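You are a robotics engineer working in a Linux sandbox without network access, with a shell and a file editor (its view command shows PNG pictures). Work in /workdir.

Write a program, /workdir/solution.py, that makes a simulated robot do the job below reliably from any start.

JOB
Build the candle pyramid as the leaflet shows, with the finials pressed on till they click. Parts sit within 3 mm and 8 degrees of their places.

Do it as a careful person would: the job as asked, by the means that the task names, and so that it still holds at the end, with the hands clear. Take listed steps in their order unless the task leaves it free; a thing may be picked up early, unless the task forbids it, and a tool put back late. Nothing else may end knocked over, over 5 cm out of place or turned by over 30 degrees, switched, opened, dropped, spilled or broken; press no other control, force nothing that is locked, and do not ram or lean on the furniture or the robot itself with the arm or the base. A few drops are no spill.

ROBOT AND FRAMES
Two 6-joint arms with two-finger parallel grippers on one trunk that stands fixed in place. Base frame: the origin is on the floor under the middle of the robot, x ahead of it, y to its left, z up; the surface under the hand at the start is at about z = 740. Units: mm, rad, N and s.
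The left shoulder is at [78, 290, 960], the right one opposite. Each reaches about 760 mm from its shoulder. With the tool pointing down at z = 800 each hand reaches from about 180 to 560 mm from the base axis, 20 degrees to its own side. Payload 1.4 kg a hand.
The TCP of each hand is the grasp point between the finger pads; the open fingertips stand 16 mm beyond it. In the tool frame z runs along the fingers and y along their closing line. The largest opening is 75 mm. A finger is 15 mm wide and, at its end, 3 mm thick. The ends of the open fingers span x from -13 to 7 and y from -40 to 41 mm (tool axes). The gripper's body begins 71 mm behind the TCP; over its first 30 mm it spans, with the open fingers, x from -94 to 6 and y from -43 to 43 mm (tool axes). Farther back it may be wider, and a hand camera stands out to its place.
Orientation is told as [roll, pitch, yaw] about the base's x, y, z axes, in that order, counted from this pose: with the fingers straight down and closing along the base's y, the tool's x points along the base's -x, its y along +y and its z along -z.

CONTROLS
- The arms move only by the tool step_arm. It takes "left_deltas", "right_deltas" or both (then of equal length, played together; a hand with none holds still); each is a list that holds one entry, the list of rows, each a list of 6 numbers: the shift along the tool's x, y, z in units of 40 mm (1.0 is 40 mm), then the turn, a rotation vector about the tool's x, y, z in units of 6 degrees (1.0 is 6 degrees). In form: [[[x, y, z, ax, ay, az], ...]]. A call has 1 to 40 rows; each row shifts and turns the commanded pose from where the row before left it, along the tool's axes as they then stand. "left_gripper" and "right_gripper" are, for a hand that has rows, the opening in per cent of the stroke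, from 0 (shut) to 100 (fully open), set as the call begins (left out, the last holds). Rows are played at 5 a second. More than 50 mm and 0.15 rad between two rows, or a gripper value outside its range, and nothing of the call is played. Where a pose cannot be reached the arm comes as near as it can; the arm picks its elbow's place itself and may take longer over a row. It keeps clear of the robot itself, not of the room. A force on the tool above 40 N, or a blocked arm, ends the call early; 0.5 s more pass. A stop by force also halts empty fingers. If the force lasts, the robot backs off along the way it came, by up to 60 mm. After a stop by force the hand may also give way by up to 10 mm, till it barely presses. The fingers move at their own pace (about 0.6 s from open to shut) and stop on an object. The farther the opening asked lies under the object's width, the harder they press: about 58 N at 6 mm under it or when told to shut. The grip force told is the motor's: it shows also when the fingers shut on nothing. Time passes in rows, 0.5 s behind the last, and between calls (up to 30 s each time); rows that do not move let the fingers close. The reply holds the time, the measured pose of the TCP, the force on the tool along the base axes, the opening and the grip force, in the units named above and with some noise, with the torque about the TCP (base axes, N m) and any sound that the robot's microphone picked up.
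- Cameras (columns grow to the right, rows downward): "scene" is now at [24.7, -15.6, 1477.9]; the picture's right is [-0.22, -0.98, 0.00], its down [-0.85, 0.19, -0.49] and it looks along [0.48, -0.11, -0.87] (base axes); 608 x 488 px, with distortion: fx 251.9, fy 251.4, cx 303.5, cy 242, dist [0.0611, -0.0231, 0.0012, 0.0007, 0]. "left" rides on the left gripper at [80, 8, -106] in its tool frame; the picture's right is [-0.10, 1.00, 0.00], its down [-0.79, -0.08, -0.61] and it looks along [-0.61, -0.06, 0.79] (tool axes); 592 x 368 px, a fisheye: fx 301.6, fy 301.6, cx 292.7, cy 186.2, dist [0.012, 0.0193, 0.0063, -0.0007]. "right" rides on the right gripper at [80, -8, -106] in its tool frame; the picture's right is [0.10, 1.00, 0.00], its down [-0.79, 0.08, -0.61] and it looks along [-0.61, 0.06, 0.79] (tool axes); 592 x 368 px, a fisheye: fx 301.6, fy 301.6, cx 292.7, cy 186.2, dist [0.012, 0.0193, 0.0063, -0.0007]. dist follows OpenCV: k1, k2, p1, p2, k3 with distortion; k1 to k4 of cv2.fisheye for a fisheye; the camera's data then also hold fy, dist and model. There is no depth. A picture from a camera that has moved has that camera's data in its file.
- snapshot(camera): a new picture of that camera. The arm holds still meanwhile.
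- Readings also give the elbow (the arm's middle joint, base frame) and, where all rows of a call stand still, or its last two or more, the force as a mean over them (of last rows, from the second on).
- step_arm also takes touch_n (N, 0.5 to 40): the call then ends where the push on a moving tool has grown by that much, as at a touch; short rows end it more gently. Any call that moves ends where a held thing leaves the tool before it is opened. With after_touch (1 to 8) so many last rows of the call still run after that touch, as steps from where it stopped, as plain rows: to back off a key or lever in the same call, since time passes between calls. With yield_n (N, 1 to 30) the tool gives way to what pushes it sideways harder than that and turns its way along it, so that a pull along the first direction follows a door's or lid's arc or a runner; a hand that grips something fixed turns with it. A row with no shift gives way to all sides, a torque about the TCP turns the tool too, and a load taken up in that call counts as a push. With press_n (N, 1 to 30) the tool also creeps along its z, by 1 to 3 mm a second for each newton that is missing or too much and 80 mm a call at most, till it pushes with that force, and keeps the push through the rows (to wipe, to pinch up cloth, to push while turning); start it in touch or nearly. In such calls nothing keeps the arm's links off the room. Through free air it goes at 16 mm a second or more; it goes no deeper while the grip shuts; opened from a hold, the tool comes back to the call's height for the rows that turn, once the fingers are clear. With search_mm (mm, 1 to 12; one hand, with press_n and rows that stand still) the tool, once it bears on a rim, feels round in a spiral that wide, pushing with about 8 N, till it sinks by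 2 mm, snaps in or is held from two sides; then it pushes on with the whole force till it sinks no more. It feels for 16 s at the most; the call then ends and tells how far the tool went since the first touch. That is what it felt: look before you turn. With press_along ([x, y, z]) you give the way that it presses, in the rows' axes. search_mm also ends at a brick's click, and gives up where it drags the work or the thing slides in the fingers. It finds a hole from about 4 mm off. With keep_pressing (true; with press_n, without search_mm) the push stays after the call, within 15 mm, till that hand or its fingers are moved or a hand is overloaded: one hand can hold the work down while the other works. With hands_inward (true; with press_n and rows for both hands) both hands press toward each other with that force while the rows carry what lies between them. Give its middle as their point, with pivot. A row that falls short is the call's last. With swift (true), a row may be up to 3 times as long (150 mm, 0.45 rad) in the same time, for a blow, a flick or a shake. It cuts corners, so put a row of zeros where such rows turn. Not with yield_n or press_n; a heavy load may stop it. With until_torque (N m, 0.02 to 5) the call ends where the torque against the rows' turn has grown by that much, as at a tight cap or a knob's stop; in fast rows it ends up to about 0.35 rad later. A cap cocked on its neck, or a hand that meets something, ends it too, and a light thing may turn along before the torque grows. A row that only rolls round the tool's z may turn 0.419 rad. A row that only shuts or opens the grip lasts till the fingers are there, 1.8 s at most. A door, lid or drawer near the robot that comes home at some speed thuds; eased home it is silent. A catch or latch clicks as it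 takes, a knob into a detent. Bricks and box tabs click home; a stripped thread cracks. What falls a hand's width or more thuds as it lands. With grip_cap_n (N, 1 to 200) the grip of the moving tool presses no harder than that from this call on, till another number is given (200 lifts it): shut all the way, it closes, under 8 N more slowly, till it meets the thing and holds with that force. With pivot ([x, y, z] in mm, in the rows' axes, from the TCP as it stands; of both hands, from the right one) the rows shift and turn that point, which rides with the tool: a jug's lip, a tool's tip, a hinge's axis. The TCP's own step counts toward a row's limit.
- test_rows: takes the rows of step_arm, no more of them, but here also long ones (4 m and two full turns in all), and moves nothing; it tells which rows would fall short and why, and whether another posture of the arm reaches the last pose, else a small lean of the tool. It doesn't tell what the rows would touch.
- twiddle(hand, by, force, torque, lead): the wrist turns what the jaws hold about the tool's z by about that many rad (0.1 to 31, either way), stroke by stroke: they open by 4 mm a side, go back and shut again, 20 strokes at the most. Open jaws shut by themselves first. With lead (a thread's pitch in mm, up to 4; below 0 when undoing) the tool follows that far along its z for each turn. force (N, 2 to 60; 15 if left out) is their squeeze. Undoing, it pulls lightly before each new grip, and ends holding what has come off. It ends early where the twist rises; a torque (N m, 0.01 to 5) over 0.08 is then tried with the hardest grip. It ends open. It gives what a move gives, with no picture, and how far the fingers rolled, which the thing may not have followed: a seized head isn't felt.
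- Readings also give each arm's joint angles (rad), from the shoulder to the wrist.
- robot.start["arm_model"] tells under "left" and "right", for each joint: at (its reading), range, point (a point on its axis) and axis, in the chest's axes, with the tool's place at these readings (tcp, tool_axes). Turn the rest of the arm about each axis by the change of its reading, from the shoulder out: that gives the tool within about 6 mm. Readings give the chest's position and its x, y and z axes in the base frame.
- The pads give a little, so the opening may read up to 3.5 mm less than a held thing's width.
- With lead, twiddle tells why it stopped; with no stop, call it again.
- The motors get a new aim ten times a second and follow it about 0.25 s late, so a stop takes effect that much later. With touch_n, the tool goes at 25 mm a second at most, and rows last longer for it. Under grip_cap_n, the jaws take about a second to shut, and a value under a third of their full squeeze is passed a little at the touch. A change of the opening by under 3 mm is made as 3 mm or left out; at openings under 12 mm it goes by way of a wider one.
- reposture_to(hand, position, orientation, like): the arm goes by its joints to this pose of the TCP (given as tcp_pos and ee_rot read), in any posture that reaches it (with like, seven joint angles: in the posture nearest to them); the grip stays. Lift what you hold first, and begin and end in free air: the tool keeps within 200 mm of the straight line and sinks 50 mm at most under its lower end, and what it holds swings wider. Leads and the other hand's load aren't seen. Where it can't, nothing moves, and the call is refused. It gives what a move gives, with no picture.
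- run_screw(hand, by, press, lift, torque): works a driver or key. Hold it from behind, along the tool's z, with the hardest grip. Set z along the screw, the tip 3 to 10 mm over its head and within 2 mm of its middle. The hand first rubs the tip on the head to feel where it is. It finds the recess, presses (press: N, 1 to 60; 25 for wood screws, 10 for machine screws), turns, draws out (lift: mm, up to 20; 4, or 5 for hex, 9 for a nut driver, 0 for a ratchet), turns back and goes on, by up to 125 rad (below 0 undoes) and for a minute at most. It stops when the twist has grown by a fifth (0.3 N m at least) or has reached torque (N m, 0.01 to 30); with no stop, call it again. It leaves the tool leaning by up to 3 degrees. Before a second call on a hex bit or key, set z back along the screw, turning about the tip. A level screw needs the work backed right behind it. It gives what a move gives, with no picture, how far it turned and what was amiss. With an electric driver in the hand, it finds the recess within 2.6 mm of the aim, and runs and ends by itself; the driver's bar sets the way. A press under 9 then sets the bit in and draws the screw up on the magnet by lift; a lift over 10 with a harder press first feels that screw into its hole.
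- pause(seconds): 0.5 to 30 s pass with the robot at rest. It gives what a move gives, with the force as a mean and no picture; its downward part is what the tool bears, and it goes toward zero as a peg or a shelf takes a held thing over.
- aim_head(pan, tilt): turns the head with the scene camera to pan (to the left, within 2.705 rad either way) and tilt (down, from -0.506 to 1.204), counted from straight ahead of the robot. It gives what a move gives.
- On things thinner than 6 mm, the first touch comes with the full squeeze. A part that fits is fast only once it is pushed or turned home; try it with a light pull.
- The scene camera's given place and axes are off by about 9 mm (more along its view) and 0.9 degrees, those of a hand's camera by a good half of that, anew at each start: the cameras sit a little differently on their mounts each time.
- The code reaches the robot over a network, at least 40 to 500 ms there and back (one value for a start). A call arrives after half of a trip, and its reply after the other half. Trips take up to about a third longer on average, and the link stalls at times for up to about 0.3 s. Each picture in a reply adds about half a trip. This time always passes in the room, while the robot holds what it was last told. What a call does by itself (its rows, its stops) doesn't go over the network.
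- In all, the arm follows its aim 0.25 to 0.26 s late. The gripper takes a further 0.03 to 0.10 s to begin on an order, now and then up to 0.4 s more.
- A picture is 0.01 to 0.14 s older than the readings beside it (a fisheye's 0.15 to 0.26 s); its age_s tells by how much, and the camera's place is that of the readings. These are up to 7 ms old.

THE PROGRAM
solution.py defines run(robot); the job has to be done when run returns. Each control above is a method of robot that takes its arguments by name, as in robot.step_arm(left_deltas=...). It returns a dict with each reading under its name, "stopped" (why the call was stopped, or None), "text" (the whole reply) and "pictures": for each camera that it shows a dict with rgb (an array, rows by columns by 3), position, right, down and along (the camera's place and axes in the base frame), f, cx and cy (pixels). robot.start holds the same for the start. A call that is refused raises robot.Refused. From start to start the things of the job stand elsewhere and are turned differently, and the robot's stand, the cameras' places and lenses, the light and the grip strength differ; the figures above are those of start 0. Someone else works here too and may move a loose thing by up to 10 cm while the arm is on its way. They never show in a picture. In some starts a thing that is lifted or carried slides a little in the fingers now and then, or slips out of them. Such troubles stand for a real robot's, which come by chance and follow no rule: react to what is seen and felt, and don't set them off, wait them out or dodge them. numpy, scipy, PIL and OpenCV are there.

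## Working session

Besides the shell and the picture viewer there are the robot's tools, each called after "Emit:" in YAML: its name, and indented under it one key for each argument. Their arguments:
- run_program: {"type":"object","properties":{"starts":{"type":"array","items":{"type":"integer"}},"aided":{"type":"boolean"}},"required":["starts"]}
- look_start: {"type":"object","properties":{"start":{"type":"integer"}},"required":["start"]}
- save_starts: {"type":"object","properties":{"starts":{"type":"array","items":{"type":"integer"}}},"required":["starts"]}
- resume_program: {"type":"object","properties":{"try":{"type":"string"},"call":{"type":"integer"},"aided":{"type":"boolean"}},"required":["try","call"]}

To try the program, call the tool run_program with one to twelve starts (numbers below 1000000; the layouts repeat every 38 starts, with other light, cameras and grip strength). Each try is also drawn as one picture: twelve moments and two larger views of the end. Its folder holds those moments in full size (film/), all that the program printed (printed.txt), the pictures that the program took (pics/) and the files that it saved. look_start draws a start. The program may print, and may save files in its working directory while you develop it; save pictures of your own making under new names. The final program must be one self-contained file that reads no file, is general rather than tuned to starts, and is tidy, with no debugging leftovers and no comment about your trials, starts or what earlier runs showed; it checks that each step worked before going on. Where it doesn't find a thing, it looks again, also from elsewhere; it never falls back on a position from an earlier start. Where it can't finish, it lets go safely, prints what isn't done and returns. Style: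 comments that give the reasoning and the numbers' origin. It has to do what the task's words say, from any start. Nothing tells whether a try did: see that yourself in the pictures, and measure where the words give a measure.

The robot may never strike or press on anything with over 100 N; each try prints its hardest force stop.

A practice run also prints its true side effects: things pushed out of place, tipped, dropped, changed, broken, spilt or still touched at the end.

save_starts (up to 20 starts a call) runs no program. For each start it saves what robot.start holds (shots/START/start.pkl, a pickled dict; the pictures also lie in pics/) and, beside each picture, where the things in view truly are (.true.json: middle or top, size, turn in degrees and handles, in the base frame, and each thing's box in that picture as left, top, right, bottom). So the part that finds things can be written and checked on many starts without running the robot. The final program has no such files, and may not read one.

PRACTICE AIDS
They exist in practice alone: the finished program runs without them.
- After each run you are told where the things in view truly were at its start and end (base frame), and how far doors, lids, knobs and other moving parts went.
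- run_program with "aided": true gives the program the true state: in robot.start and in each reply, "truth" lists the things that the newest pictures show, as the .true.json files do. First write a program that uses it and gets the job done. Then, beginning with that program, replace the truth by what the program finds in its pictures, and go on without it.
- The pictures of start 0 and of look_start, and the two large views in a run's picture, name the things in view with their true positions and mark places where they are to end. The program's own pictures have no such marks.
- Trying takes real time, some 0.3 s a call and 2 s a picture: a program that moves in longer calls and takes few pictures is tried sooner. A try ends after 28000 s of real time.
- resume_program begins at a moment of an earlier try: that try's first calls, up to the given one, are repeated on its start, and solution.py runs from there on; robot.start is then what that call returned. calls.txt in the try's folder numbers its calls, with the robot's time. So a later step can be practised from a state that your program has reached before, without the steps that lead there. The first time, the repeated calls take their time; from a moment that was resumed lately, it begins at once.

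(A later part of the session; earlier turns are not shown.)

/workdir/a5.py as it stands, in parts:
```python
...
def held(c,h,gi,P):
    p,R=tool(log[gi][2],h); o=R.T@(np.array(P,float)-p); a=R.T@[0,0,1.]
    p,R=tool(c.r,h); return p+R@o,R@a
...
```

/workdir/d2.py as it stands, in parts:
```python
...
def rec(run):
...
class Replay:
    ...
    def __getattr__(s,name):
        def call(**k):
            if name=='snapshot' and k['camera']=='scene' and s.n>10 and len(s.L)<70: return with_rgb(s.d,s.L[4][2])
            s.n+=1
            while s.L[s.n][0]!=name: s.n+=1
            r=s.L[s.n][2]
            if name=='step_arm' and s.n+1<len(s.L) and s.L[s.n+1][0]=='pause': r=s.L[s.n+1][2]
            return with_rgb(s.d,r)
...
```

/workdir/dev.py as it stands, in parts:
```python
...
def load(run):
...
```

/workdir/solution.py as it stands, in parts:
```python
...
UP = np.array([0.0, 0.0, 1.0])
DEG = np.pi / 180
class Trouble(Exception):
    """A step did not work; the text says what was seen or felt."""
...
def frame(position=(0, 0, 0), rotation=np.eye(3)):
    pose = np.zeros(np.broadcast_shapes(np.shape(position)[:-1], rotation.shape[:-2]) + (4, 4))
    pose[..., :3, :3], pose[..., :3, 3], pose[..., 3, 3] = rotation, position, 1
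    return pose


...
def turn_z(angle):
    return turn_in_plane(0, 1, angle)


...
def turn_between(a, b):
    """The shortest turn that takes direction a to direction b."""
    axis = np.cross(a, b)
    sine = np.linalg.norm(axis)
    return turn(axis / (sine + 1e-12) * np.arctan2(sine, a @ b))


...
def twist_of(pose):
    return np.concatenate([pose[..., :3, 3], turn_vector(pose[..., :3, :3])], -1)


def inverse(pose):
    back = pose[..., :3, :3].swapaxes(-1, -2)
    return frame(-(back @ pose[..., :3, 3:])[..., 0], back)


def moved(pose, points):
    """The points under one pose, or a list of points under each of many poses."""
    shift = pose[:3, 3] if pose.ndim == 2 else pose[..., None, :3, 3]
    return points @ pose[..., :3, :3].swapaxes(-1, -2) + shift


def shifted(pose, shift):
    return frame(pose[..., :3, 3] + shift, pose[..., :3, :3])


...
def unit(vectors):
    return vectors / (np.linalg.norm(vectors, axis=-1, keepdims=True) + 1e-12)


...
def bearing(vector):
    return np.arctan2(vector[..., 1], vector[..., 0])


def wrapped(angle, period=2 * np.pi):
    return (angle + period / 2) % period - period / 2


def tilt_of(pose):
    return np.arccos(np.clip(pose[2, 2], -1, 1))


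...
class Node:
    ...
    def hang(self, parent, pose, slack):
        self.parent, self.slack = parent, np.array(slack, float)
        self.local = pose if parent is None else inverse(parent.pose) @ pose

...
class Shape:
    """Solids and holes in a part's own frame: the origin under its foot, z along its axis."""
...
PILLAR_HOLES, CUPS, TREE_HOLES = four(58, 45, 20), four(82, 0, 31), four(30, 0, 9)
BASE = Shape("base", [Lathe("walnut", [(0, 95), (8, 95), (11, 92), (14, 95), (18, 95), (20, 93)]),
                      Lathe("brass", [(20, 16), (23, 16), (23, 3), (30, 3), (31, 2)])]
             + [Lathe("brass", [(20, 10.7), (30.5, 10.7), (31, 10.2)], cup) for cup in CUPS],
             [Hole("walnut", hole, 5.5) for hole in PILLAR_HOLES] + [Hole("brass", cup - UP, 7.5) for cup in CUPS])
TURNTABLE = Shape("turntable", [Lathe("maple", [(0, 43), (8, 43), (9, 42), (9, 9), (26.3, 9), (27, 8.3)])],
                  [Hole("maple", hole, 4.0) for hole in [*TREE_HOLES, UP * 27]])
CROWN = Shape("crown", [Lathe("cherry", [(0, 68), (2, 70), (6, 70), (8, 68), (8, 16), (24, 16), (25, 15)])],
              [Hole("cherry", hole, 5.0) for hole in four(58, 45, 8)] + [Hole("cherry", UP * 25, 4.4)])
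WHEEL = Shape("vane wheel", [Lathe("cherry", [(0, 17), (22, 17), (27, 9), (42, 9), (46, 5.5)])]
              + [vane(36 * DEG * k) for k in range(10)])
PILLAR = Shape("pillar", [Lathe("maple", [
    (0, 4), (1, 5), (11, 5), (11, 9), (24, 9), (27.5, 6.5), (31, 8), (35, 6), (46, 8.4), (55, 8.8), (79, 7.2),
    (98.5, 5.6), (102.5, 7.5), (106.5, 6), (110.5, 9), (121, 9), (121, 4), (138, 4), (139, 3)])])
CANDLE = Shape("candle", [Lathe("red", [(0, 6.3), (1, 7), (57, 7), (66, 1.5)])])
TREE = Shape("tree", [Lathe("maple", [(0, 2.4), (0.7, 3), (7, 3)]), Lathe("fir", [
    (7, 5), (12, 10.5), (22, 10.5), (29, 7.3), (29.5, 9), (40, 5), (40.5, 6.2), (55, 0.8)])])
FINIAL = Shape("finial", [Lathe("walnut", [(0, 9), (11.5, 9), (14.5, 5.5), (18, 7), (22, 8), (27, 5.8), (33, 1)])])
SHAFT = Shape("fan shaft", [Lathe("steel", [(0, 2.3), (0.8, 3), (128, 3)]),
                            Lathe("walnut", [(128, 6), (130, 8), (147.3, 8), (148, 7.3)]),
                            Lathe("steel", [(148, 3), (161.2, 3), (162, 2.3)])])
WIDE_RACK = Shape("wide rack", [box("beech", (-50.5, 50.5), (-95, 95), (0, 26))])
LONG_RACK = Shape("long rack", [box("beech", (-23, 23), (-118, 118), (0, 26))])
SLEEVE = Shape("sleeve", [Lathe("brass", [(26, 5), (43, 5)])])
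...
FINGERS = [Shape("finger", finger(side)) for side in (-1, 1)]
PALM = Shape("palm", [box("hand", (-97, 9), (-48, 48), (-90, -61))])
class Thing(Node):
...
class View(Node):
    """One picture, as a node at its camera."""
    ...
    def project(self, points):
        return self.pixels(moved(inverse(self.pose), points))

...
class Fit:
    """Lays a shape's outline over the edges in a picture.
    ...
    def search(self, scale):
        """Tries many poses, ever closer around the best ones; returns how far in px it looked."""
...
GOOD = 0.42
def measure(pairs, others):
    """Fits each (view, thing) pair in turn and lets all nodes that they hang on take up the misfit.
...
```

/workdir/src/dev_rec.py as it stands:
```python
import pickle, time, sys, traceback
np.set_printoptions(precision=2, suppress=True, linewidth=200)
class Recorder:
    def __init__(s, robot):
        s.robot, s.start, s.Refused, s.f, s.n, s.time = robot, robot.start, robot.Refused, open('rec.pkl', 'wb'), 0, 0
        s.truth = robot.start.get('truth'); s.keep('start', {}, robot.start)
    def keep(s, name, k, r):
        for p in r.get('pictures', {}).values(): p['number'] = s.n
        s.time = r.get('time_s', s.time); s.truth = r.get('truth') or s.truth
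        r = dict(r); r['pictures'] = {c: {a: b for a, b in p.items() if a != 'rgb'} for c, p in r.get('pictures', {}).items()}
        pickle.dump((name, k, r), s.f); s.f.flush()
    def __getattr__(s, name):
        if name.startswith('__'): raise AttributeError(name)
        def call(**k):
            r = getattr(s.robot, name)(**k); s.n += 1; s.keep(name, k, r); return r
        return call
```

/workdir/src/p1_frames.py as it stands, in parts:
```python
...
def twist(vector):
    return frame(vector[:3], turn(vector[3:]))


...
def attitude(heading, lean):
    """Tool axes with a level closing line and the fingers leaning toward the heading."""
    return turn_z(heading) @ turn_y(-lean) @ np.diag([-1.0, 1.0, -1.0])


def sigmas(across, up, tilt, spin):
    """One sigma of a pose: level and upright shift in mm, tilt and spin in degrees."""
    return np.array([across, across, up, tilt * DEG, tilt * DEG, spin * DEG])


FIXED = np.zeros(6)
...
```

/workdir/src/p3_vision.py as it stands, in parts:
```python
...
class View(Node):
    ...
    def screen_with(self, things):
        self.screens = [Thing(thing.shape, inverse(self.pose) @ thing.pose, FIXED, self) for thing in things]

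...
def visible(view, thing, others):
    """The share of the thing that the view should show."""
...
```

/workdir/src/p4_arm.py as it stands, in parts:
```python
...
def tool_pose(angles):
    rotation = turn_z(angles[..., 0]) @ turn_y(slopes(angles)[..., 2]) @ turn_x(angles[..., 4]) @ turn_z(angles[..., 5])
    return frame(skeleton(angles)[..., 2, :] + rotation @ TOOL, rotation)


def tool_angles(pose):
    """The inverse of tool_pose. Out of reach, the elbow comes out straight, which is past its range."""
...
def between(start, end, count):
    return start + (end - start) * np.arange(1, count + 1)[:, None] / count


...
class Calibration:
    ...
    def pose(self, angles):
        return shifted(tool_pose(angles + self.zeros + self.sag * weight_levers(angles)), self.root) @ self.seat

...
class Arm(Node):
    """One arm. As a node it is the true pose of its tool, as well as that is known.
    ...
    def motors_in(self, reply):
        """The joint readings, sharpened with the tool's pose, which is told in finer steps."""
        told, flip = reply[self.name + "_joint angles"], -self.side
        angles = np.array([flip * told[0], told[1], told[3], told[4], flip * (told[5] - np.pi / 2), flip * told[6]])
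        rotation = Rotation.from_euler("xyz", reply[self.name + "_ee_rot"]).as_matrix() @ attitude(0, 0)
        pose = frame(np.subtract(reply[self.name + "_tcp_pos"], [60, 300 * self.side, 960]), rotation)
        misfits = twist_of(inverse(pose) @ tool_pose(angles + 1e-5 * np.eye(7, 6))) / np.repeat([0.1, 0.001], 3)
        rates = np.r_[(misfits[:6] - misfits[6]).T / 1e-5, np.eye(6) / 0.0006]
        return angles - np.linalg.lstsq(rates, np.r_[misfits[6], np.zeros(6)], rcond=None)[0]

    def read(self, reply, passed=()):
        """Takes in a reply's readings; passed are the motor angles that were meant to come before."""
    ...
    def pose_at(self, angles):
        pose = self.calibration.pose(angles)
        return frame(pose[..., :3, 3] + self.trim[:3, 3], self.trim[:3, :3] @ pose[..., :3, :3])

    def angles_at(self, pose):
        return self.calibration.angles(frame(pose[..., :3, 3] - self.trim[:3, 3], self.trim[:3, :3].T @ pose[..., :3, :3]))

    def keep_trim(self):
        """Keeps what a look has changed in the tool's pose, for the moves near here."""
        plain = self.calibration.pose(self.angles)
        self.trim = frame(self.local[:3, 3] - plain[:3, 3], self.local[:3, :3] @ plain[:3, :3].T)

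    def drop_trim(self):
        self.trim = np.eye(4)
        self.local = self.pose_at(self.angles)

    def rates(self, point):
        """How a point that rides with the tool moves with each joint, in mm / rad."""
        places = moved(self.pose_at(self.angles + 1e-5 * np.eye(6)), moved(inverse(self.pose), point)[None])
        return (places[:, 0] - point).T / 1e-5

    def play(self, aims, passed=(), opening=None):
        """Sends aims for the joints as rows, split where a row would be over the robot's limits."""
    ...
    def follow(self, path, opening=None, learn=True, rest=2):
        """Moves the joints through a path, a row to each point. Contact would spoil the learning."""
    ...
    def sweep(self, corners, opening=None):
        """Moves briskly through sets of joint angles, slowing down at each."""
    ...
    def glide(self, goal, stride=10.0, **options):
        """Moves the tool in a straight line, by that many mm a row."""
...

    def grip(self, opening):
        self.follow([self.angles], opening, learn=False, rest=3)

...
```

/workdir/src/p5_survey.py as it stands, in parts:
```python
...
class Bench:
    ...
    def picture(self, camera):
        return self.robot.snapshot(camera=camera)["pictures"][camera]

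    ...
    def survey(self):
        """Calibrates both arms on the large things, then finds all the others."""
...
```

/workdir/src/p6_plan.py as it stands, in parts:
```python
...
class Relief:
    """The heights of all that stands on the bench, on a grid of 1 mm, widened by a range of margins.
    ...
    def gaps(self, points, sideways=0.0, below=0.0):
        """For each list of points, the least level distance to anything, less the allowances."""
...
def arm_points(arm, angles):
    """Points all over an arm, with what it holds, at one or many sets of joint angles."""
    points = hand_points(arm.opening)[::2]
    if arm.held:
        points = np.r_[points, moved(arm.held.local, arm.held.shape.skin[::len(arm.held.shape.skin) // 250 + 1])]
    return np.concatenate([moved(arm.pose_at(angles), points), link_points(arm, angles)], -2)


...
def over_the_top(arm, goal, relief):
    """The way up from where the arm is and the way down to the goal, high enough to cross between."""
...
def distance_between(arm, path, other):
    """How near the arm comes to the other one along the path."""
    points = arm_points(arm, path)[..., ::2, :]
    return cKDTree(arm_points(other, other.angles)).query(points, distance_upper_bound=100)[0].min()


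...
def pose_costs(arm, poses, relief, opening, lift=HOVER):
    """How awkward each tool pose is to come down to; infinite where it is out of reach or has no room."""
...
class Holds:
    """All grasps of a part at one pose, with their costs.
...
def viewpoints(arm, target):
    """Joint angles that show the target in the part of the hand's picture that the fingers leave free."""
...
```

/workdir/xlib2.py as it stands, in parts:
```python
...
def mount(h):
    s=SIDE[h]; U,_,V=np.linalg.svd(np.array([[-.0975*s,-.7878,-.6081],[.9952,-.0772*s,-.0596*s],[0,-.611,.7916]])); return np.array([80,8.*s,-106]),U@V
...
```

```bash
cd /workdir && python - <<'E'
s=open('src/p4_arm.py').read()
s=s.replace('''    def grip(self, opening):''','''    def settle(self, goal, point, within, askew=0.8 * DEG):
        """Nudges the tool till a point that rides with it is within so many mm of where the goal puts it."""
        point = moved(inverse(self.pose), point)
        for attempt in range(7):
            miss = moved(goal, point) - moved(self.pose, point)
            if attempt < 3 and (np.linalg.norm(twist_of(inverse(goal) @ self.pose)[3:]) > askew or np.linalg.norm(miss) > 5):
                self.follow([self.angles_at(goal)])
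            elif np.linalg.norm(miss * [1, 1, 0.6]) > within:
                # The stiff joints alone make the last steps, and aim short so that they need not turn back.
                step = np.linalg.solve(self.rates(moved(self.pose, point))[:, :3], 0.85 * miss)
                self.follow([self.angles + np.r_[step, 0, 0, 0]])
            else:
                break
        note("   settle", attempt, miss, twist_of(inverse(goal) @ self.pose)[3:] / DEG)  #DEV

    def grip(self, opening):''')
open('src/p4_arm.py','w').write(s)
E
cat > src/p7_hands.py <<'E'
# ---------------------------------------------------------------- handling

# A held part's slack in the tool's axes. The pads leave it least along and about their own plane.
GRIPPED = np.array([1.0, 0.3, 1.0, 0.5 * DEG, 1.5 * DEG, 0.5 * DEG])
SEATED = sigmas(0.3, 0.3, 0.15, 0.3)


class Seat(Thing):
    """A place for a part. Its mouths are the heights over it at which the part has to find a hole or a pin."""

    def __init__(self, shape, parent, local, mouths=(), within=0.5):
        super().__init__(shape, local, FIXED, parent)
        self.mouths, self.within, self.part = mouths, within, None


class Handler(Bench):
    """Looks at parts, picks them up and puts them into their seats."""

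    def other(self, arm):
        return self.arms[arm is self.arms[0]]

    def relief(self, without=()):
        return Relief([thing for thing in self.things if thing not in without and thing.parent not in self.arms], self.clutter)

    def travel(self, arm, goal, opening=None, stops=()):
        """Goes up, across and down to a set of joint angles."""
        up, across, down = over_the_top(arm, goal, self.relief())
        if distance_between(arm, np.r_[up, across, down], self.other(arm)) < 25:
            raise Trouble("the arms are in each other's way")
        if len(up) > 1:
            arm.follow(up[1:])
        arm.drop_trim()
        arm.sweep(down[:1], opening)
        if len(down) > 1:
            arm.settle(arm.pose_at(down[0]), arm.place, 2.0)
            arm.follow(down[1:])
        self.check_hold(arm)

    def park(self, arm):
        if np.abs(arm.angles - arm.parked).max() > 0.1:
            self.travel(arm, arm.parked)

    def check_hold(self, arm):
        if arm.held and arm.opening < arm.grip_width - 3:
            name, arm.held = arm.held.shape.name, None
            self.things = [thing for thing in self.things if thing.parent is not arm]
            raise Trouble(f"the {name} has left the fingers")

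    def look(self, arms, subjects):
        """Measures the subjects, and the large things near them, in a new picture of each of the arms.

        It gives the quality of each subject in each picture, or nan where it is hidden.
        """
        reply = self.robot.pause(seconds=0.5)
        for arm in self.arms:
            arm.read(reply)
            self.check_hold(arm)
        views = [View(self.picture(arm.name), arm.mount, FIXED, arm) for arm in arms]
        near = sorted((thing for thing in self.things if thing.shape in LARGE and thing not in subjects),
                      key=lambda thing: np.linalg.norm(thing.middle - subjects[0].middle))
        pairs = []
        for arm, view in zip(arms, views):
            view.screen_with(arm.hand + self.other(arm).hand + [Thing(WRIST, self.other(arm).pose, FIXED)])
            shown = [thing for thing in near[:3] if visible(view, thing, self.things) > 0.3][:2]
            pairs += [(view, thing) for thing in shown + [part for part in subjects if visible(view, part, self.things) > 0.15]]
        for doubt in (1, 3):
            # A part may have slid in the fingers or on the bench, so a poor fit gets a wider search.
            for thing in subjects:
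                thing.slack *= doubt
            fits = dict(zip(pairs, measure(pairs, self.things)))
            for thing in subjects:
                thing.slack /= doubt
            qualities = np.array([[fits[view, thing].quality if (view, thing) in fits and fits[view, thing].count >= Fit.FEWEST
                                   else np.nan for view in views] for thing in subjects])
            if not (qualities < GOOD).any():
                break
        seen(self, views, fits, subjects)  #DEV
        for arm in arms:
            arm.keep_trim()
        return qualities

    def see(self, arms, subjects):
        for thing, qualities in zip(subjects, self.look(arms, subjects)):
            if not (qualities > GOOD).any():
                raise Trouble(f"the {thing.shape.name} is not where it was expected")

    def pick(self, arm, part, tool, opening, width):
        """Grips the part with the tool at that pose, as it is relative to the part."""
        offset, place = shifted(tool, -part.middle), part.pose
        self.travel(arm, arm.angles_at(shifted(tool, HOVER * UP)), opening)
        for height in (HOVER, 14, 0):
            if height:
                self.see([arm], [part])
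            swing = wrapped(bearing(part.pose[:3, 2]) - bearing(place[:3, 2])) * (tilt_of(place) > 1)
            tool = frame(part.middle, turn_z(swing)) @ offset
            if height == HOVER:
                arm.settle(shifted(tool, HOVER * UP), arm.place, 1.5)
                arm.glide(shifted(tool, 14 * UP))
            elif height:
                arm.settle(shifted(tool, (arm.place - tool[:3, 3]) * UP), arm.place, 1.0)
                arm.glide(tool, 6.0, learn=False)
        note("   at grasp", arm.place - tool[:3, 3])  #DEV
        arm.grip(0)
        note("   opening", arm.opening, width, twist_of(inverse(arm.pose) @ part.pose)[:3])  #DEV
        if not width - 5.5 < arm.opening < width + 2:
            raise Trouble(f"the fingers shut to {arm.opening:.0f} mm on the {part.shape.name}")
        # Shutting, the pads have brought the part's axis into their middle plane.
        local = inverse(arm.pose) @ part.pose
        crossing = local[:3, 3] + local[:3, 2] * (local[:3, 2] @ (9 * UP - local[:3, 3]))
        local = frame(crossing * [1, 0, 1], turn_between(local[:3, 2], unit(local[:3, 2] * [1, 0, 1]))) @ shifted(local, -crossing)
        part.hang(arm, arm.pose @ local, GRIPPED)
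        arm.held, arm.grip_width = part, arm.opening

    def lift(self, arm):
        arm.glide(shifted(arm.pose, 30 * UP), 6.0, learn=False)
        self.see([arm], [arm.held])

    def observe(self, worker, seat, point):
        """Brings the other hand to where it best sees what the worker's own camera cannot: how far off the point is."""
        arm, relief = self.other(worker), self.relief()
        angles = viewpoints(arm, point)
        angles = angles[relief.gaps(arm_points(arm, angles), below=22.0) >= 20]
        eyes = moved(arm.pose_at(angles), arm.mount[None, :3, 3])[:, 0]
        own = unit(point - moved(worker.pose, arm.mount[:3, 3]))
        merits = np.linalg.norm(np.cross(unit(point - eyes), own), axis=1) / (np.linalg.norm(point - eyes, axis=1) + 100)
        blocking = [thing for thing in self.things if thing not in (worker.held, seat.parent)]
        blocking += worker.hand + [Thing(WRIST, worker.pose, FIXED)]
        near = [moved(thing.pose, thing.shape.skin) for thing in (worker.held, seat.parent)]
        near = [points[np.argsort(np.linalg.norm(points - point, axis=1))[:len(points) // 2:len(points) // 40]] for points in near]
        checked = np.zeros(len(merits), bool)
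        while len(merits) and merits.max() > 0:
            best = merits.argmax()
            if checked[best]:
                way = np.vstack(over_the_top(arm, angles[best], relief))
                if distance_between(arm, way, worker) > 45:
                    note("   observer", eyes[best] - point, merits[best] * 300, len(merits), checked.sum())  #DEV
                    self.travel(arm, angles[best], 75)
                    return [worker, arm]
                merits[best] = 0
            elif distance_between(arm, angles[best], worker) > 45:
                same = np.linalg.norm(eyes - eyes[best], axis=1) < 1
                merits[same] *= (unhidden(near[0], eyes[best], blocking + [seat.parent])
                                 * (0.2 + unhidden(near[1], eyes[best], blocking + [worker.held])) / 1.2)
                checked |= same
            else:
                merits[best] = 0
        return [worker]

    def place(self, arm, seat, spin):
        """Puts the held part into the seat, turned by the spin about its axis, and keeps hold of it."""
        part = arm.held

        def tool(height):
            return shifted(seat.pose @ spin @ inverse(part.local), height * UP)

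        def height():
            return part.place[2] - seat.place[2]

        self.travel(arm, arm.angles_at(tool(max(seat.mouths, default=0) + 22)))
        if not seat.mouths:
            self.see([arm], [part])
            arm.settle(tool(20), part.place, 1.5)
            arm.glide(tool(-2), 5.0, learn=False)
            return
        arms, subjects = self.observe(arm, seat, seat.place + (seat.mouths[0] + 5) * UP), [seat.parent, part]
        self.see(arms, subjects)
        for mouth, floor in zip(seat.mouths, [mouth + 8 for mouth in seat.mouths[1:]] + [0]):
            for attempt in range(4):
                arm.settle(tool(max(height(), mouth + 4)), part.place, 1.5)
                arm.glide(tool(mouth + 4), 6.0)
                for _ in range(5):
                    self.see(arms, subjects)
                    # The last of the way is left to the shoulder alone, since one joint cannot stray from its arc.
                    fall = arm.rates(part.place)[:, 1]
                    drift = fall * [1, 1, 0] / -fall[2]
                    errors = twist_of(inverse(seat.pose @ spin) @ shifted(part.pose, drift * (height() - mouth)))
                    note("   miss", errors[:2], "h", height() - mouth, errors[3:] / DEG)  #DEV
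                    if np.hypot(*errors[:2]) < seat.within and 1 < height() - mouth < 6 and np.linalg.norm(errors[3:]) < 1.2 * DEG:
                        break
                    arm.settle(shifted(tool(mouth + 3), -3 * drift), part.place, 0.6 * seat.within)
                arm.follow(between(arm.angles, arm.angles + np.eye(6)[1] * (height() - mouth + 3) / -fall[2], 3), learn=False)
                note("   dropped", height() - mouth, (part.place - seat.place)[:2])  #DEV
                arm.glide(tool(floor - 3), 4.0, learn=False)
                note("   glided", height(), (part.place - seat.place)[:2], sounds(arm.heard))  #DEV
                self.see(arms, subjects)
                note("   seen", height(), (part.place - seat.place)[:2])  #DEV
                if height() < max(floor + 2, mouth - 3):
                    break
                arm.glide(shifted(arm.pose, (mouth + 6 - height()) * UP), 4.0, learn=False)
            else:
                raise Trouble(f"the {part.shape.name} does not go in")

    def release(self, arm, parent):
        part, arm.held = arm.held, None
        part.hang(parent, part.pose, STANDING)
        arm.grip(arm.opening + 2 + RELEASE_ROOM)
        arm.glide(shifted(arm.pose, 30 * UP), 6.0)


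E
cat > src/dev_job.py <<'E'
import io, os
LOG=open('log.txt','w'); CLOCK=[None]; SEEN=[0]
def note(*a): print('%4d'%(CLOCK[0].n if CLOCK[0] else 0),*['%.2f'%x if isinstance(x,(float,np.floating)) else x for x in a],file=LOG,flush=True)
def sounds(t): return [l for l in t.split('\n') if any(w in l.lower() for w in('sound','click','thud','slid','slip','heard'))]
def seen(b,views,fits,subjects):
    SEEN[0]+=1; ims=[]
    for v in views:
        F=[f for (w,t),f in fits.items() if w is v]; c=v.project(subjects[-1].place*.6+subjects[-1].middle*.4); R=110 if subjects[-1].shape.radius<30 else 170
        im=cv2.resize((np.clip((v.rgb/255.)**.75*1.15,0,1)*255).astype(np.uint8),None,fx=3,fy=3,interpolation=cv2.INTER_CUBIC)
        for f in F:
            W=getattr(f,'weights',None)
            if W is None or len(W)!=len(f.pixels): W=np.zeros(len(f.pixels))
            for p,w in zip(f.pixels,W): cv2.circle(im,tuple(int(x) for x in((p+.5)*3-.5)*16),22,(0,255,255) if w>.4 else (255,0,255),-1,cv2.LINE_AA,4)
        c=np.clip(c,R,v.size-R).astype(int); im=im[3*(c[1]-R):3*(c[1]+R),3*(c[0]-R):3*(c[0]+R)][::-1,::-1,::-1]
        ims.append(cv2.resize(im,(600,600),interpolation=cv2.INTER_AREA))
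    cv2.imwrite('look%03d.jpg'%SEEN[0],np.hstack(ims))
    note('  look',SEEN[0],' | '.join(' '.join('%s%d'%(t.shape.name[:2],f.quality*100) for (w,t),f in fits.items() if w is v) for v in views),
         'arm',twist_of(inverse(views[0].parent.pose_at(views[0].parent.angles))@views[0].parent.local)[:3].round(1))
class Pick(pickle.Pickler):
    def persistent_id(s,o):
        if isinstance(o,Recorder): return ('robot',)
        if isinstance(o,Shape): return ('shape',ALL_SHAPES.index(o))
        if isinstance(o,type) and globals().get(o.__name__) is o and o.__module__==Shape.__module__: return ('class',o.__name__)
class Unpick(pickle.Unpickler):
    def persistent_load(s,p): return CLOCK[0] if p[0]=='robot' else ALL_SHAPES[p[1]] if p[0]=='shape' else globals()[p[1]]
ALL_SHAPES=[BASE,TURNTABLE,CROWN,WHEEL,PILLAR,CANDLE,TREE,FINIAL,SHAFT,WIDE_RACK,LONG_RACK,LEAFLET,SLEEVE,*FINGERS,PALM,WRIST]
def checkpoint(b,label=''):
    v,b.views=b.views,[]
    with open('state%d.pkl'%CLOCK[0].n,'wb') as f: Pick(f).dump(b)
    b.views=v; note('CHECKPOINT',label,'t=%.0f'%CLOCK[0].time,'cpu=%.0f'%time.process_time())
def begin(robot,cls):
    CLOCK[0]=r=Recorder(robot)
    if robot.start['time_s']>1:
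        f=open('/workdir/tmp/resume.txt').read().strip(); r.n=int(f.split('state')[-1][:-4]); b=Unpick(open(f,'rb')).load(); b.__class__=cls; return b
    return cls(r)
E
cat > exp.py <<'E'
def direct(b,shape,seat):
    best=None
    for p in b.all(shape):
        if p.parent is None:
            r=b.relief([p]); A=Holds(b.arms,shape,p.pose,r,True); c=A.costs+Holds(b.arms,shape,seat.pose,r,False).least
            if best is None or c.min()<best[0]: best=c.min(),p,A,np.unravel_index(c.argmin(),c.shape)
    c,p,A,i=best; arm=b.arms[i[0]]; note('PICK',shape.name,p.place,arm.name,c,A.tools[i[1:]][:3,2])
    b.pick(arm,p,A.tools[i[1:]],A.openings[i[1:]],GRASPS[shape].widths[i[1]]); b.lift(arm)
    S=SPINS[::9] if GRASPS[shape].keyed else SPINS; c=pose_costs(arm,seat.pose@S@inverse(p.local),b.relief(),arm.opening+9); note('PLACE',c.min())
    b.place(arm,seat,S[c.argmin()]); b.release(arm,seat.parent); b.look(b.arms,[seat.parent,p]); note('RESULT',twist_of(inverse(seat.pose)@p.pose)[:3],tilt_of(p.pose)/DEG); p.slack=SEATED.copy()
    b.park(b.other(arm)); b.park(arm); checkpoint(b); return p
def run(robot):
    b=begin(robot,Handler)
    try:
        if not b.things: b.survey(); checkpoint(b)
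        base=b.one(BASE); t=b.one(TURNTABLE)
        if not t.parent: direct(b,TURNTABLE,Seat(TURNTABLE,base,frame(UP*23.2),[7.8]))
        for h in sorted(TREE_HOLES,key=lambda h:-moved(t.pose,h)[0])[:2]: direct(b,TREE,Seat(TREE,t,frame(h-7.4*UP),[7.2]))
    except Exception: traceback.print_exc(file=LOG); LOG.flush()
E
cat > mk.sh <<'E'
cat src/p[1-7]*.py src/dev_rec.py src/dev_job.py exp.py > solution.py; python -c "import ast;ast.parse(open('solution.py').read())"
E
sed -i 's/^for f in sorted(glob.glob(.\/workdir\/src\/p\[1-8\]/note=seen=sounds=lambda *a:None\n&/' d2.py; bash mk.sh
```

```text
(no output)
```

Emit:
run_program:
  starts: [10,0]
  aided: true

```text
start 10: the program ran to its end; ended at 181 s after 87 calls; force stops 0; side effects: py table is still touched; picture: runs/019_start10/film.png
truly, at the start (base frame, mm): pyramid base middle [445.0, 10.0, 755.0], turned -90.0 degrees; maple turntable middle [366.0, -201.0, 753.0], turned -82.0 degrees; cherry crown middle [518.0, -202.0, 752.0], turned -105.0 degrees; fan shaft middle [258.0, -134.0, 825.0], turned -90.0 degrees; vane wheel middle [480.0, 217.0, 763.0], turned -175.0 degrees; maple pillar middle [312.0, 277.0, 822.0], turned -90.0 degrees; turned tree middle [203.0, 185.0, 767.0], turned -162.0 degrees; red candle middle [258.0, 277.0, 780.0], turned -90.0 degrees; maple pillar middle [312.0, 229.0, 822.0], turned -90.0 degrees; turned tree middle [201.0, -294.0, 767.0], turned 13.0 degrees; red candle middle [258.0, 229.0, 780.0], turned -90.0 degrees; maple pillar middle [312.0, 181.0, 822.0], turned -90.0 degrees; turned tree middle [320.0, 10.0, 767.0], turned -176.0 degrees; red candle middle [258.0, 181.0, 780.0], turned -90.0 degrees; maple pillar middle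 [312.0, 133.0, 822.0], turned -90.0 degrees; turned tree middle [299.0, -118.0, 767.0], turned -137.0 degrees
truly, at the end (base frame, mm): pyramid base middle [445.0, 10.0, 755.0], turned -90.0 degrees; maple turntable middle [445.0, 10.0, 807.0], turned -91.0 degrees; cherry crown middle [518.0, -202.0, 752.0], turned -105.0 degrees; fan shaft middle [258.0, -134.0, 825.0], turned -90.0 degrees; vane wheel middle [480.0, 217.0, 763.0], turned -175.0 degrees; maple pillar middle [312.0, 277.0, 822.0], turned -90.0 degrees; turned tree middle [203.0, 185.0, 767.0], turned -162.0 degrees; red candle middle [258.0, 277.0, 780.0], turned -90.0 degrees; maple pillar middle [312.0, 229.0, 822.0], turned -90.0 degrees; turned tree middle [201.0, -294.0, 767.0], turned 13.0 degrees; red candle middle [258.0, 229.0, 780.0], turned -90.0 degrees; maple pillar middle [312.0, 181.0, 822.0], turned -90.0 degrees; turned tree middle [320.0, 10.0, 767.0], turned -176.0 degrees; red candle middle [258.0, 181.0, 780.0], turned -90.0 degrees; maple pillar middle [312.0, 133.0, 822.0], turned -90.0 degrees; turned tree middle [299.0, -118.0, 767.0], turned -137.0 degrees

start 0: the program ran to its end; ended at 170 s after 79 calls; force stops 0; side effects: py table is still touched; picture: runs/019_start0/film.png
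truly, at the start (base frame, mm): pyramid base middle [585.0, -49.0, 755.0], turned -89.0 degrees; maple turntable middle [421.0, -306.0, 753.0], turned -14.0 degrees; cherry crown middle [585.0, -240.0, 752.0], turned -90.0 degrees; fan shaft middle [358.0, -184.0, 825.0], turned -90.0 degrees; vane wheel middle [608.0, 164.0, 763.0], turned -79.0 degrees; maple pillar middle [388.0, 221.0, 822.0], turned -85.0 degrees; turned tree middle [413.0, 6.0, 767.0], turned -91.0 degrees; red candle middle [334.0, 217.0, 780.0], turned -85.0 degrees; maple pillar middle [392.0, 174.0, 822.0], turned -85.0 degrees; turned tree middle [462.0, 83.0, 767.0], turned -58.0 degrees; red candle middle [338.0, 169.0, 780.0], turned -85.0 degrees; maple pillar middle [396.0, 126.0, 822.0], turned -85.0 degrees; turned tree middle [314.0, -151.0, 767.0], turned 135.0 degrees; red candle middle [342.0, 121.0, 780.0], turned -85.0 degrees; maple pillar middle [400.0, 78.0, 822.0], turned -85.0 degrees; turned tree middle [473.0, -200.0, 767.0], turned 84.0 degrees
truly, at the end (base frame, mm): pyramid base middle [585.0, -49.0, 755.0], turned -89.0 degrees; maple turntable middle [586.0, -50.0, 807.0], turned 2.0 degrees; cherry crown middle [585.0, -240.0, 752.0], turned -90.0 degrees; fan shaft middle [358.0, -184.0, 825.0], turned -90.0 degrees; vane wheel middle [608.0, 164.0, 763.0], turned -79.0 degrees; maple pillar middle [388.0, 221.0, 822.0], turned -85.0 degrees; turned tree middle [413.0, 6.0, 767.0], turned -91.0 degrees; red candle middle [334.0, 217.0, 780.0], turned -85.0 degrees; maple pillar middle [392.0, 174.0, 822.0], turned -85.0 degrees; turned tree middle [462.0, 83.0, 767.0], turned -58.0 degrees; red candle middle [338.0, 169.0, 780.0], turned -85.0 degrees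; maple pillar middle [396.0, 126.0, 822.0], turned -85.0 degrees; turned tree middle [314.0, -151.0, 767.0], turned 135.0 degrees; red candle middle [342.0, 121.0, 780.0], turned -85.0 degrees; maple pillar middle [400.0, 78.0, 822.0], turned -85.0 degrees; turned tree middle [473.0, -200.0, 767.0], turned 84.0 degrees
```

```bash
cd /workdir; cat runs/019_start10/log.txt | cut -c1-150; tail -5 runs/019_start0/log.txt
```

```text
  61 CHECKPOINT  t=119 cpu=24
  61 PICK turntable [ 358.19 -198.5   739.98] right 1.82 [ 0.27  0.21 -0.94]
  62    settle 0 [0.22 0.18 1.01] [-0.24  0.08 -0.04]
  65   look 1 cr77 lo98 tu76 arm [0.3 1.3 1. ]
  69    settle 4 [-0.82 -0.19 -0.27] [ 0.27  0.23 -0.42]
  72   look 2 cr78 lo96 tu79 arm [ 1.1 -1.3  0.3]
  79    settle 6 [1.32 0.17 0.34] [-0.24  0.5  -0.31]
  80    at grasp [ 0.87 -0.29  0.84]
  81    opening 16.60 18 [ 8.26  0.98 28.21]
  84   look 3 cr76 lo97 tu82 arm [-2.   0.2 -0.8]
  84 PLACE 0.84
  86    settle 0 [-0.75  0.91  0.32] [-0.02  0.02 -0.15]
Traceback (most recent call last):
  File "solution.py", line 1689, in run
    if not t.parent: direct(b,TURNTABLE,Seat(TURNTABLE,base,frame(UP*23.2),[7.8]))
                     ~~~~~~^^^^^^^^^^^^^^^^^^^^^^^^^^^^^^^^^^^^^^^^^^^^^^^^^^^^^^^
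  File "solution.py", line 1682, in direct
    b.place(arm,seat,S[c.argmin()]); b.release(arm,seat.parent); b.look(b.arms,[seat.parent,p]); note('RESULT',twist_of(inverse(seat.pose)@p.pose)[:3]
    ~~~~~~~^^^^^^^^^^^^^^^^^^^^^^^^
  File "solution.py", line 1587, in place
    arms, subjects = self.observe(arm, seat, seat.place + (seat.mouths[0] + 5) * UP), [seat.parent, part]
                     ~~~~~~~~~~~~^^^^^^^^^^^^^^^^^^^^^^^^^^^^^^^^^^^^^^^^^^^^^^^^^^^
  File "solution.py", line 1564, in observe
    merits[same] *= (unhidden(near[0], eyes[best], blocking + [seat.parent])
                     ^^^^^^^^
NameError: name 'unhidden' is not defined
                     ~~~~~~~~~~~~^^^^^^^^^^^^^^^^^^^^^^^^^^^^^^^^^^^^^^^^^^^^^^^^^^^
  File "solution.py", line 1564, in observe
    merits[same] *= (unhidden(near[0], eyes[best], blocking + [seat.parent])
                     ^^^^^^^^
NameError: name 'unhidden' is not defined
```

```bash
cd /workdir && cat > t9.py <<'E'
from d2 import *
np.set_printoptions(precision=1,suppress=True,linewidth=250,formatter={'float':lambda x:'%5.1f'%x})
d,L=rec(sys.argv[1]); h=sys.argv[2]; lo,hi=int(sys.argv[3]),int(sys.argv[4])
class R: start=L[0][2]
a=Arm(R,h); P=tool_pose(a.motors); m=a.motors
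for i,(n,k,r) in enumerate(L[1:],1):
    A=[]
    for row in k.get(h+'_deltas',[[]])[0]: P=P@twist(np.array(row)*np.repeat([40,6*DEG],3)); A.append(tool_angles(P))
    if h+'_tcp_pos' not in r: continue
    m2=a.motors_in(r)
    if lo<=i<=hi and n!='snapshot': print(i,n[:4],'%2d'%len(A),'moved',(m2-m)*1000,*(['lead',(A[-2]-m2)*1000,'lock',(A[-1]-m2)*1000] if len(A)>1 else []))
    m=m2
E
python t9.py 019_start10 right 62 82
```

```text
62 step 19 moved [1013.6 -79.6 344.7 -441.1 -109.6 -333.3] lead [ 10.4 -28.6  20.5 -25.1 -17.5 -16.0] lock [  0.2  -4.8  -1.7  -2.8   3.8   1.9]
63 step 16 moved [  1.7 220.4 291.9 -508.0   3.1  12.0] lead [ 10.8  18.0  15.3 -22.3  20.5  12.4] lock [ -0.2  -6.4  -6.5  -0.2   0.2  -4.6]
64 paus  0 moved [  0.0   0.0   0.0   0.0   0.0   0.0]
66 step  4 moved [ -6.8  -1.1 -27.3   0.2   0.2  -0.3] lead [ -9.6 -32.5  -6.9  -1.0   0.9  -2.3] lock [  1.4  -8.8  14.3  -1.0   0.9  -2.3]
67 step  4 moved [  0.6   0.1   9.8   9.3   0.2 -15.6] lead [-11.8 -34.3  25.2  15.5 -22.6 -14.1] lock [ -1.5  -9.3  13.0  -6.2  -3.1   1.1]
68 step  4 moved [  4.2   0.8   1.2  -0.8   0.1  -0.0] lead [ 10.4  -9.1  24.5  -2.7  -1.8  -0.8] lock [ -0.7  -9.1  10.2  -2.7  -1.8  -0.8]
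69 step  4 moved [ -2.3  -0.3   1.8  -0.0  -0.2  -0.2] lead [ 13.1 -34.9  24.6  -3.5  -1.4  -0.6] lock [  2.0  -9.1  10.0  -3.5  -1.4  -0.6]
70 step  8 moved [ -2.4  77.4  43.2 -111.7  -5.2   4.1] lead [-13.0  15.6  20.9 -28.4 -22.4  16.1] lock [ -1.6 -10.5   6.1  -9.0  -0.5   2.3]
71 paus  0 moved [ -0.0  -0.2   0.0   0.1  -0.0   0.0]
73 step  4 moved [  6.5   5.3  -7.7  -0.3   0.1  -1.8] lead [ 10.2  16.3 -10.5  -6.5  -1.1   2.8] lock [ -1.6  -9.5   4.0  -6.5  -1.1   2.8]
74 step  4 moved [  0.0   0.4  -0.8   0.6   0.0   0.0] lead [ -1.2  16.7 -12.7  -7.4  -1.0   1.0] lock [ -1.2  -9.1   2.8  -7.4  -1.0   1.0]
75 step  4 moved [ -0.8  -0.5   0.8  -0.6  -0.5  -0.1] lead [ -0.4  18.3 -15.3  -6.2  -0.5   1.2] lock [ -0.4  -7.7   0.6  -6.2  -0.5   1.2]
76 step  4 moved [ -1.5   0.1  -0.1  -0.1  -0.9  -0.0] lead [  0.3  18.9 -16.4  -6.7  -0.0   1.1] lock [  0.3  -7.3  -0.0  -6.7  -0.0   1.1]
77 step  4 moved [ -3.2   0.5   0.1  -0.1  -0.7   0.2] lead [-10.1  19.2 -18.1  -6.7  -0.2   0.8] lock [  1.5  -7.1  -1.3  -6.7  -0.2   0.8]
78 step  4 moved [  5.3  -0.5  -0.0   0.3   0.1  -0.3] lead [  9.8  20.4 -19.6  -7.1  -1.0   1.3] lock [ -1.3  -6.0  -2.4  -7.1  -1.0   1.3]
79 step  4 moved [ -3.4  -0.3  -0.3  -0.0  -0.0   0.2] lead [-10.9  21.5 -21.0  -6.8  -1.0   0.8] lock [ -0.0  -5.0  -3.5  -6.8  -1.0   0.8]
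80 step  8 moved [  1.9  37.5  14.5 -58.8   0.5   6.8] lead [ -2.3  21.6  21.1 -32.9  17.6  16.9] lock [ -2.3  -5.1   3.3 -12.4  -4.0   2.6]
81 step  5 moved [ -0.3  -0.5  -0.0  -0.1   0.1  -0.1] lead [ -0.1  -5.3  -1.1  -6.7  -1.1   1.2] lock [ -0.1  -5.3  -1.1  -6.7  -1.1   1.2]
82 step 10 moved [  1.2 -101.5 -33.9 120.7   0.8  -1.5] lead [ -1.6 -26.2 -22.8  22.2  -1.8   2.6] lock [ -1.6   0.5  -5.1   1.8  -1.8   2.6]
```

```bash
cd /workdir && cp exp.py exp_job.py && cat > exp.py <<'E'
def run(robot):
    b=begin(robot,Handler)
    try:
        a=b.arms[1]; base=b.one(BASE); q=a.angles_at(frame(base.place+[-20,-20,90],attitude(.6,.35))); b.travel(a,q); b.look([a],[base])
        def truth():
            a.read(b.robot.pause(seconds=.5)); v=View(b.picture('right'),a.mount,FIXED,a); t=Thing(BASE,base.pose,FIXED); measure([(v,t)],a.hand); return v.project(base.place+UP*20)
        for j,seq in ((0,[0,4,8,12,16,20,24,20,16,12,12,12,8,4,0,-4,-8,-12,-16,-6,-6,-6]),(4,[0,8,16,24,32,40,32,24,20,20,16,8,0,-8,-16,-24,-4,-4]),(2,[0,10,18,22,26,30,34,14,14,0,-4,-8,-12,-16,-20,0,0])):
            a.follow([a.angles],learn=False); p0=truth(); a.local=a.pose_at(a.angles); m0=a.motors; aim0=a.aim.copy(); v=View(b.picture('right'),a.mount,FIXED,a); P=base.place+UP*20; r0=v.project(P)
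            a.local=a.pose_at(a.angles+1e-3*np.eye(6)[j]); rate=v.project(P)-r0; R=[]
            for s in seq:
                a.play([aim0+np.eye(6)[j]*s/1000]*3); p=truth(); R.append((s,(a.motors-m0)[j]*1000,(p-p0)@rate/(rate@rate),np.abs(np.delete(a.motors-m0,j)).max()*1000))
            note('joint',j+1,'play',a.calibration.play*1000); [note(' '.join('%5.1f'%x for x in row)) for row in np.array(R).T]
    except Exception: traceback.print_exc(file=LOG); LOG.flush()
E
bash mk.sh; echo /workdir/runs/019_start10/state61.pkl > tmp/resume.txt; sed -n '60,63p' runs/019_start10/calls.txt | cut -c1-100
```

```text
60 119.0 s step_arm
61 124.7 s snapshot
62 140.1 s step_arm
63 144.0 s step_arm
```

Emit:
resume_program:
  try: "019_start10"
  call: 61

```text
start 10: the program ran to its end; ended at 306 s after 187 calls; force stops 0; side effects: none; picture: runs/020_start10/film.png
truly, at the start (base frame, mm): pyramid base middle [445.0, 10.0, 755.0], turned -90.0 degrees; maple turntable middle [366.0, -201.0, 753.0], turned -82.0 degrees; cherry crown middle [518.0, -202.0, 752.0], turned -105.0 degrees; fan shaft middle [258.0, -134.0, 825.0], turned -90.0 degrees; vane wheel middle [480.0, 217.0, 763.0], turned -175.0 degrees; maple pillar middle [312.0, 277.0, 822.0], turned -90.0 degrees; turned tree middle [203.0, 185.0, 767.0], turned -162.0 degrees; red candle middle [258.0, 277.0, 780.0], turned -90.0 degrees; maple pillar middle [312.0, 229.0, 822.0], turned -90.0 degrees; turned tree middle [201.0, -294.0, 767.0], turned 13.0 degrees; red candle middle [258.0, 229.0, 780.0], turned -90.0 degrees; maple pillar middle [312.0, 181.0, 822.0], turned -90.0 degrees; turned tree middle [320.0, 10.0, 767.0], turned -176.0 degrees; red candle middle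 [258.0, 181.0, 780.0], turned -90.0 degrees; maple pillar middle [312.0, 133.0, 822.0], turned -90.0 degrees; turned tree middle [299.0, -118.0, 767.0], turned -137.0 degrees
truly, at the end (base frame, mm): pyramid base middle [445.0, 10.0, 755.0], turned -90.0 degrees; maple turntable middle [366.0, -201.0, 753.0], turned -82.0 degrees; cherry crown middle [518.0, -202.0, 752.0], turned -105.0 degrees; fan shaft middle [258.0, -134.0, 825.0], turned -90.0 degrees; vane wheel middle [480.0, 217.0, 763.0], turned -175.0 degrees; maple pillar middle [312.0, 277.0, 822.0], turned -90.0 degrees; turned tree middle [203.0, 185.0, 767.0], turned -162.0 degrees; red candle middle [258.0, 277.0, 780.0], turned -90.0 degrees; maple pillar middle [312.0, 229.0, 822.0], turned -90.0 degrees; turned tree middle [201.0, -294.0, 767.0], turned 13.0 degrees; red candle middle [258.0, 229.0, 780.0], turned -90.0 degrees; maple pillar middle [312.0, 181.0, 822.0], turned -90.0 degrees; turned tree middle [320.0, 10.0, 767.0], turned -176.0 degrees; red candle middle [258.0, 181.0, 780.0], turned -90.0 degrees; maple pillar middle [312.0, 133.0, 822.0], turned -90.0 degrees; turned tree middle [299.0, -118.0, 767.0], turned -137.0 degrees
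```

```bash
cd /workdir; cat runs/020*/log.txt | cut -c1-150
```

```text
  62    settle 0 [ 0.17 -0.37 -1.93] [ 0.07 -0.28  0.16]
  65   look 1 va79 ba67 arm [-0.6  1.3  0.6]
 135 joint 1 play [ 1.13 -0.02  1.28 -0.05 -1.76  1.7 ]
 135   0.0   4.0   8.0  12.0  16.0  20.0  24.0  20.0  16.0  12.0  12.0  12.0   8.0   4.0   0.0  -4.0  -8.0 -12.0 -16.0  -6.0  -6.0  -6.0
 135   0.0   0.3   4.7   5.1   5.2   5.4  14.4  13.6  11.0   9.0   9.0   9.0  10.4   7.5   7.2   2.6  -1.4  -5.8 -11.4  -7.6  -7.6  -7.6
 135  -0.0   0.0  -0.0  -0.0   0.0  -0.0   8.7   8.7   8.7   8.7   8.7   8.7   8.6   8.7   8.6   3.8  -0.3  -4.5 -10.3 -10.2 -10.2 -10.3
 135   0.0   2.1   0.4   0.4   2.1   2.1   0.4   1.4   2.3   2.0   2.0   2.0   0.4   2.1   2.0   0.3   1.7   0.6   1.8   1.0   1.0   1.0
 193 joint 5 play [ 1.13 -0.02  1.28 -0.05 -1.76  1.7 ]
 193   0.0   8.0  16.0  24.0  32.0  40.0  32.0  24.0  20.0  20.0  16.0   8.0   0.0  -8.0 -16.0 -24.0  -4.0  -4.0
 193   0.0  -0.1   3.0   3.0  12.2  21.4  21.4  20.9  18.9  18.9  17.6  17.5  16.9   6.7   3.4  -6.0  -4.2  -4.2
 193   0.0  -0.0   0.9   1.0   8.9  19.5  19.6  19.6  19.6  19.5  19.5  19.5  19.6  10.1   7.8  -1.5  -1.6  -1.5
 193   0.0   1.5   0.7   1.8   0.9   1.7   0.8   1.0   1.3   1.3   1.1   1.0   1.4   0.8   0.8   1.3   1.4   1.4
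 248 joint 3 play [ 1.13 -0.02  1.28 -0.05 -1.76  1.7 ]
 248   0.0  10.0  18.0  22.0  26.0  30.0  34.0  14.0  14.0   0.0  -4.0  -8.0 -12.0 -16.0 -20.0   0.0   0.0
 248   0.0   0.5   0.7   0.8   0.9  14.2  20.9  19.7  19.7  15.4  15.4   4.9   3.0 -10.4 -15.4 -14.4 -14.4
 248  -0.0  -0.0  -0.0  -0.0   0.0  13.4  19.6  19.6  19.6  15.7  15.7   4.0   2.6 -10.8 -16.5 -16.4 -16.4
 248   0.0   1.9   1.6   1.8   1.6   2.0   2.2   1.8   1.8   2.0   2.0   2.0   2.1   1.8   2.0   1.7   1.7
```

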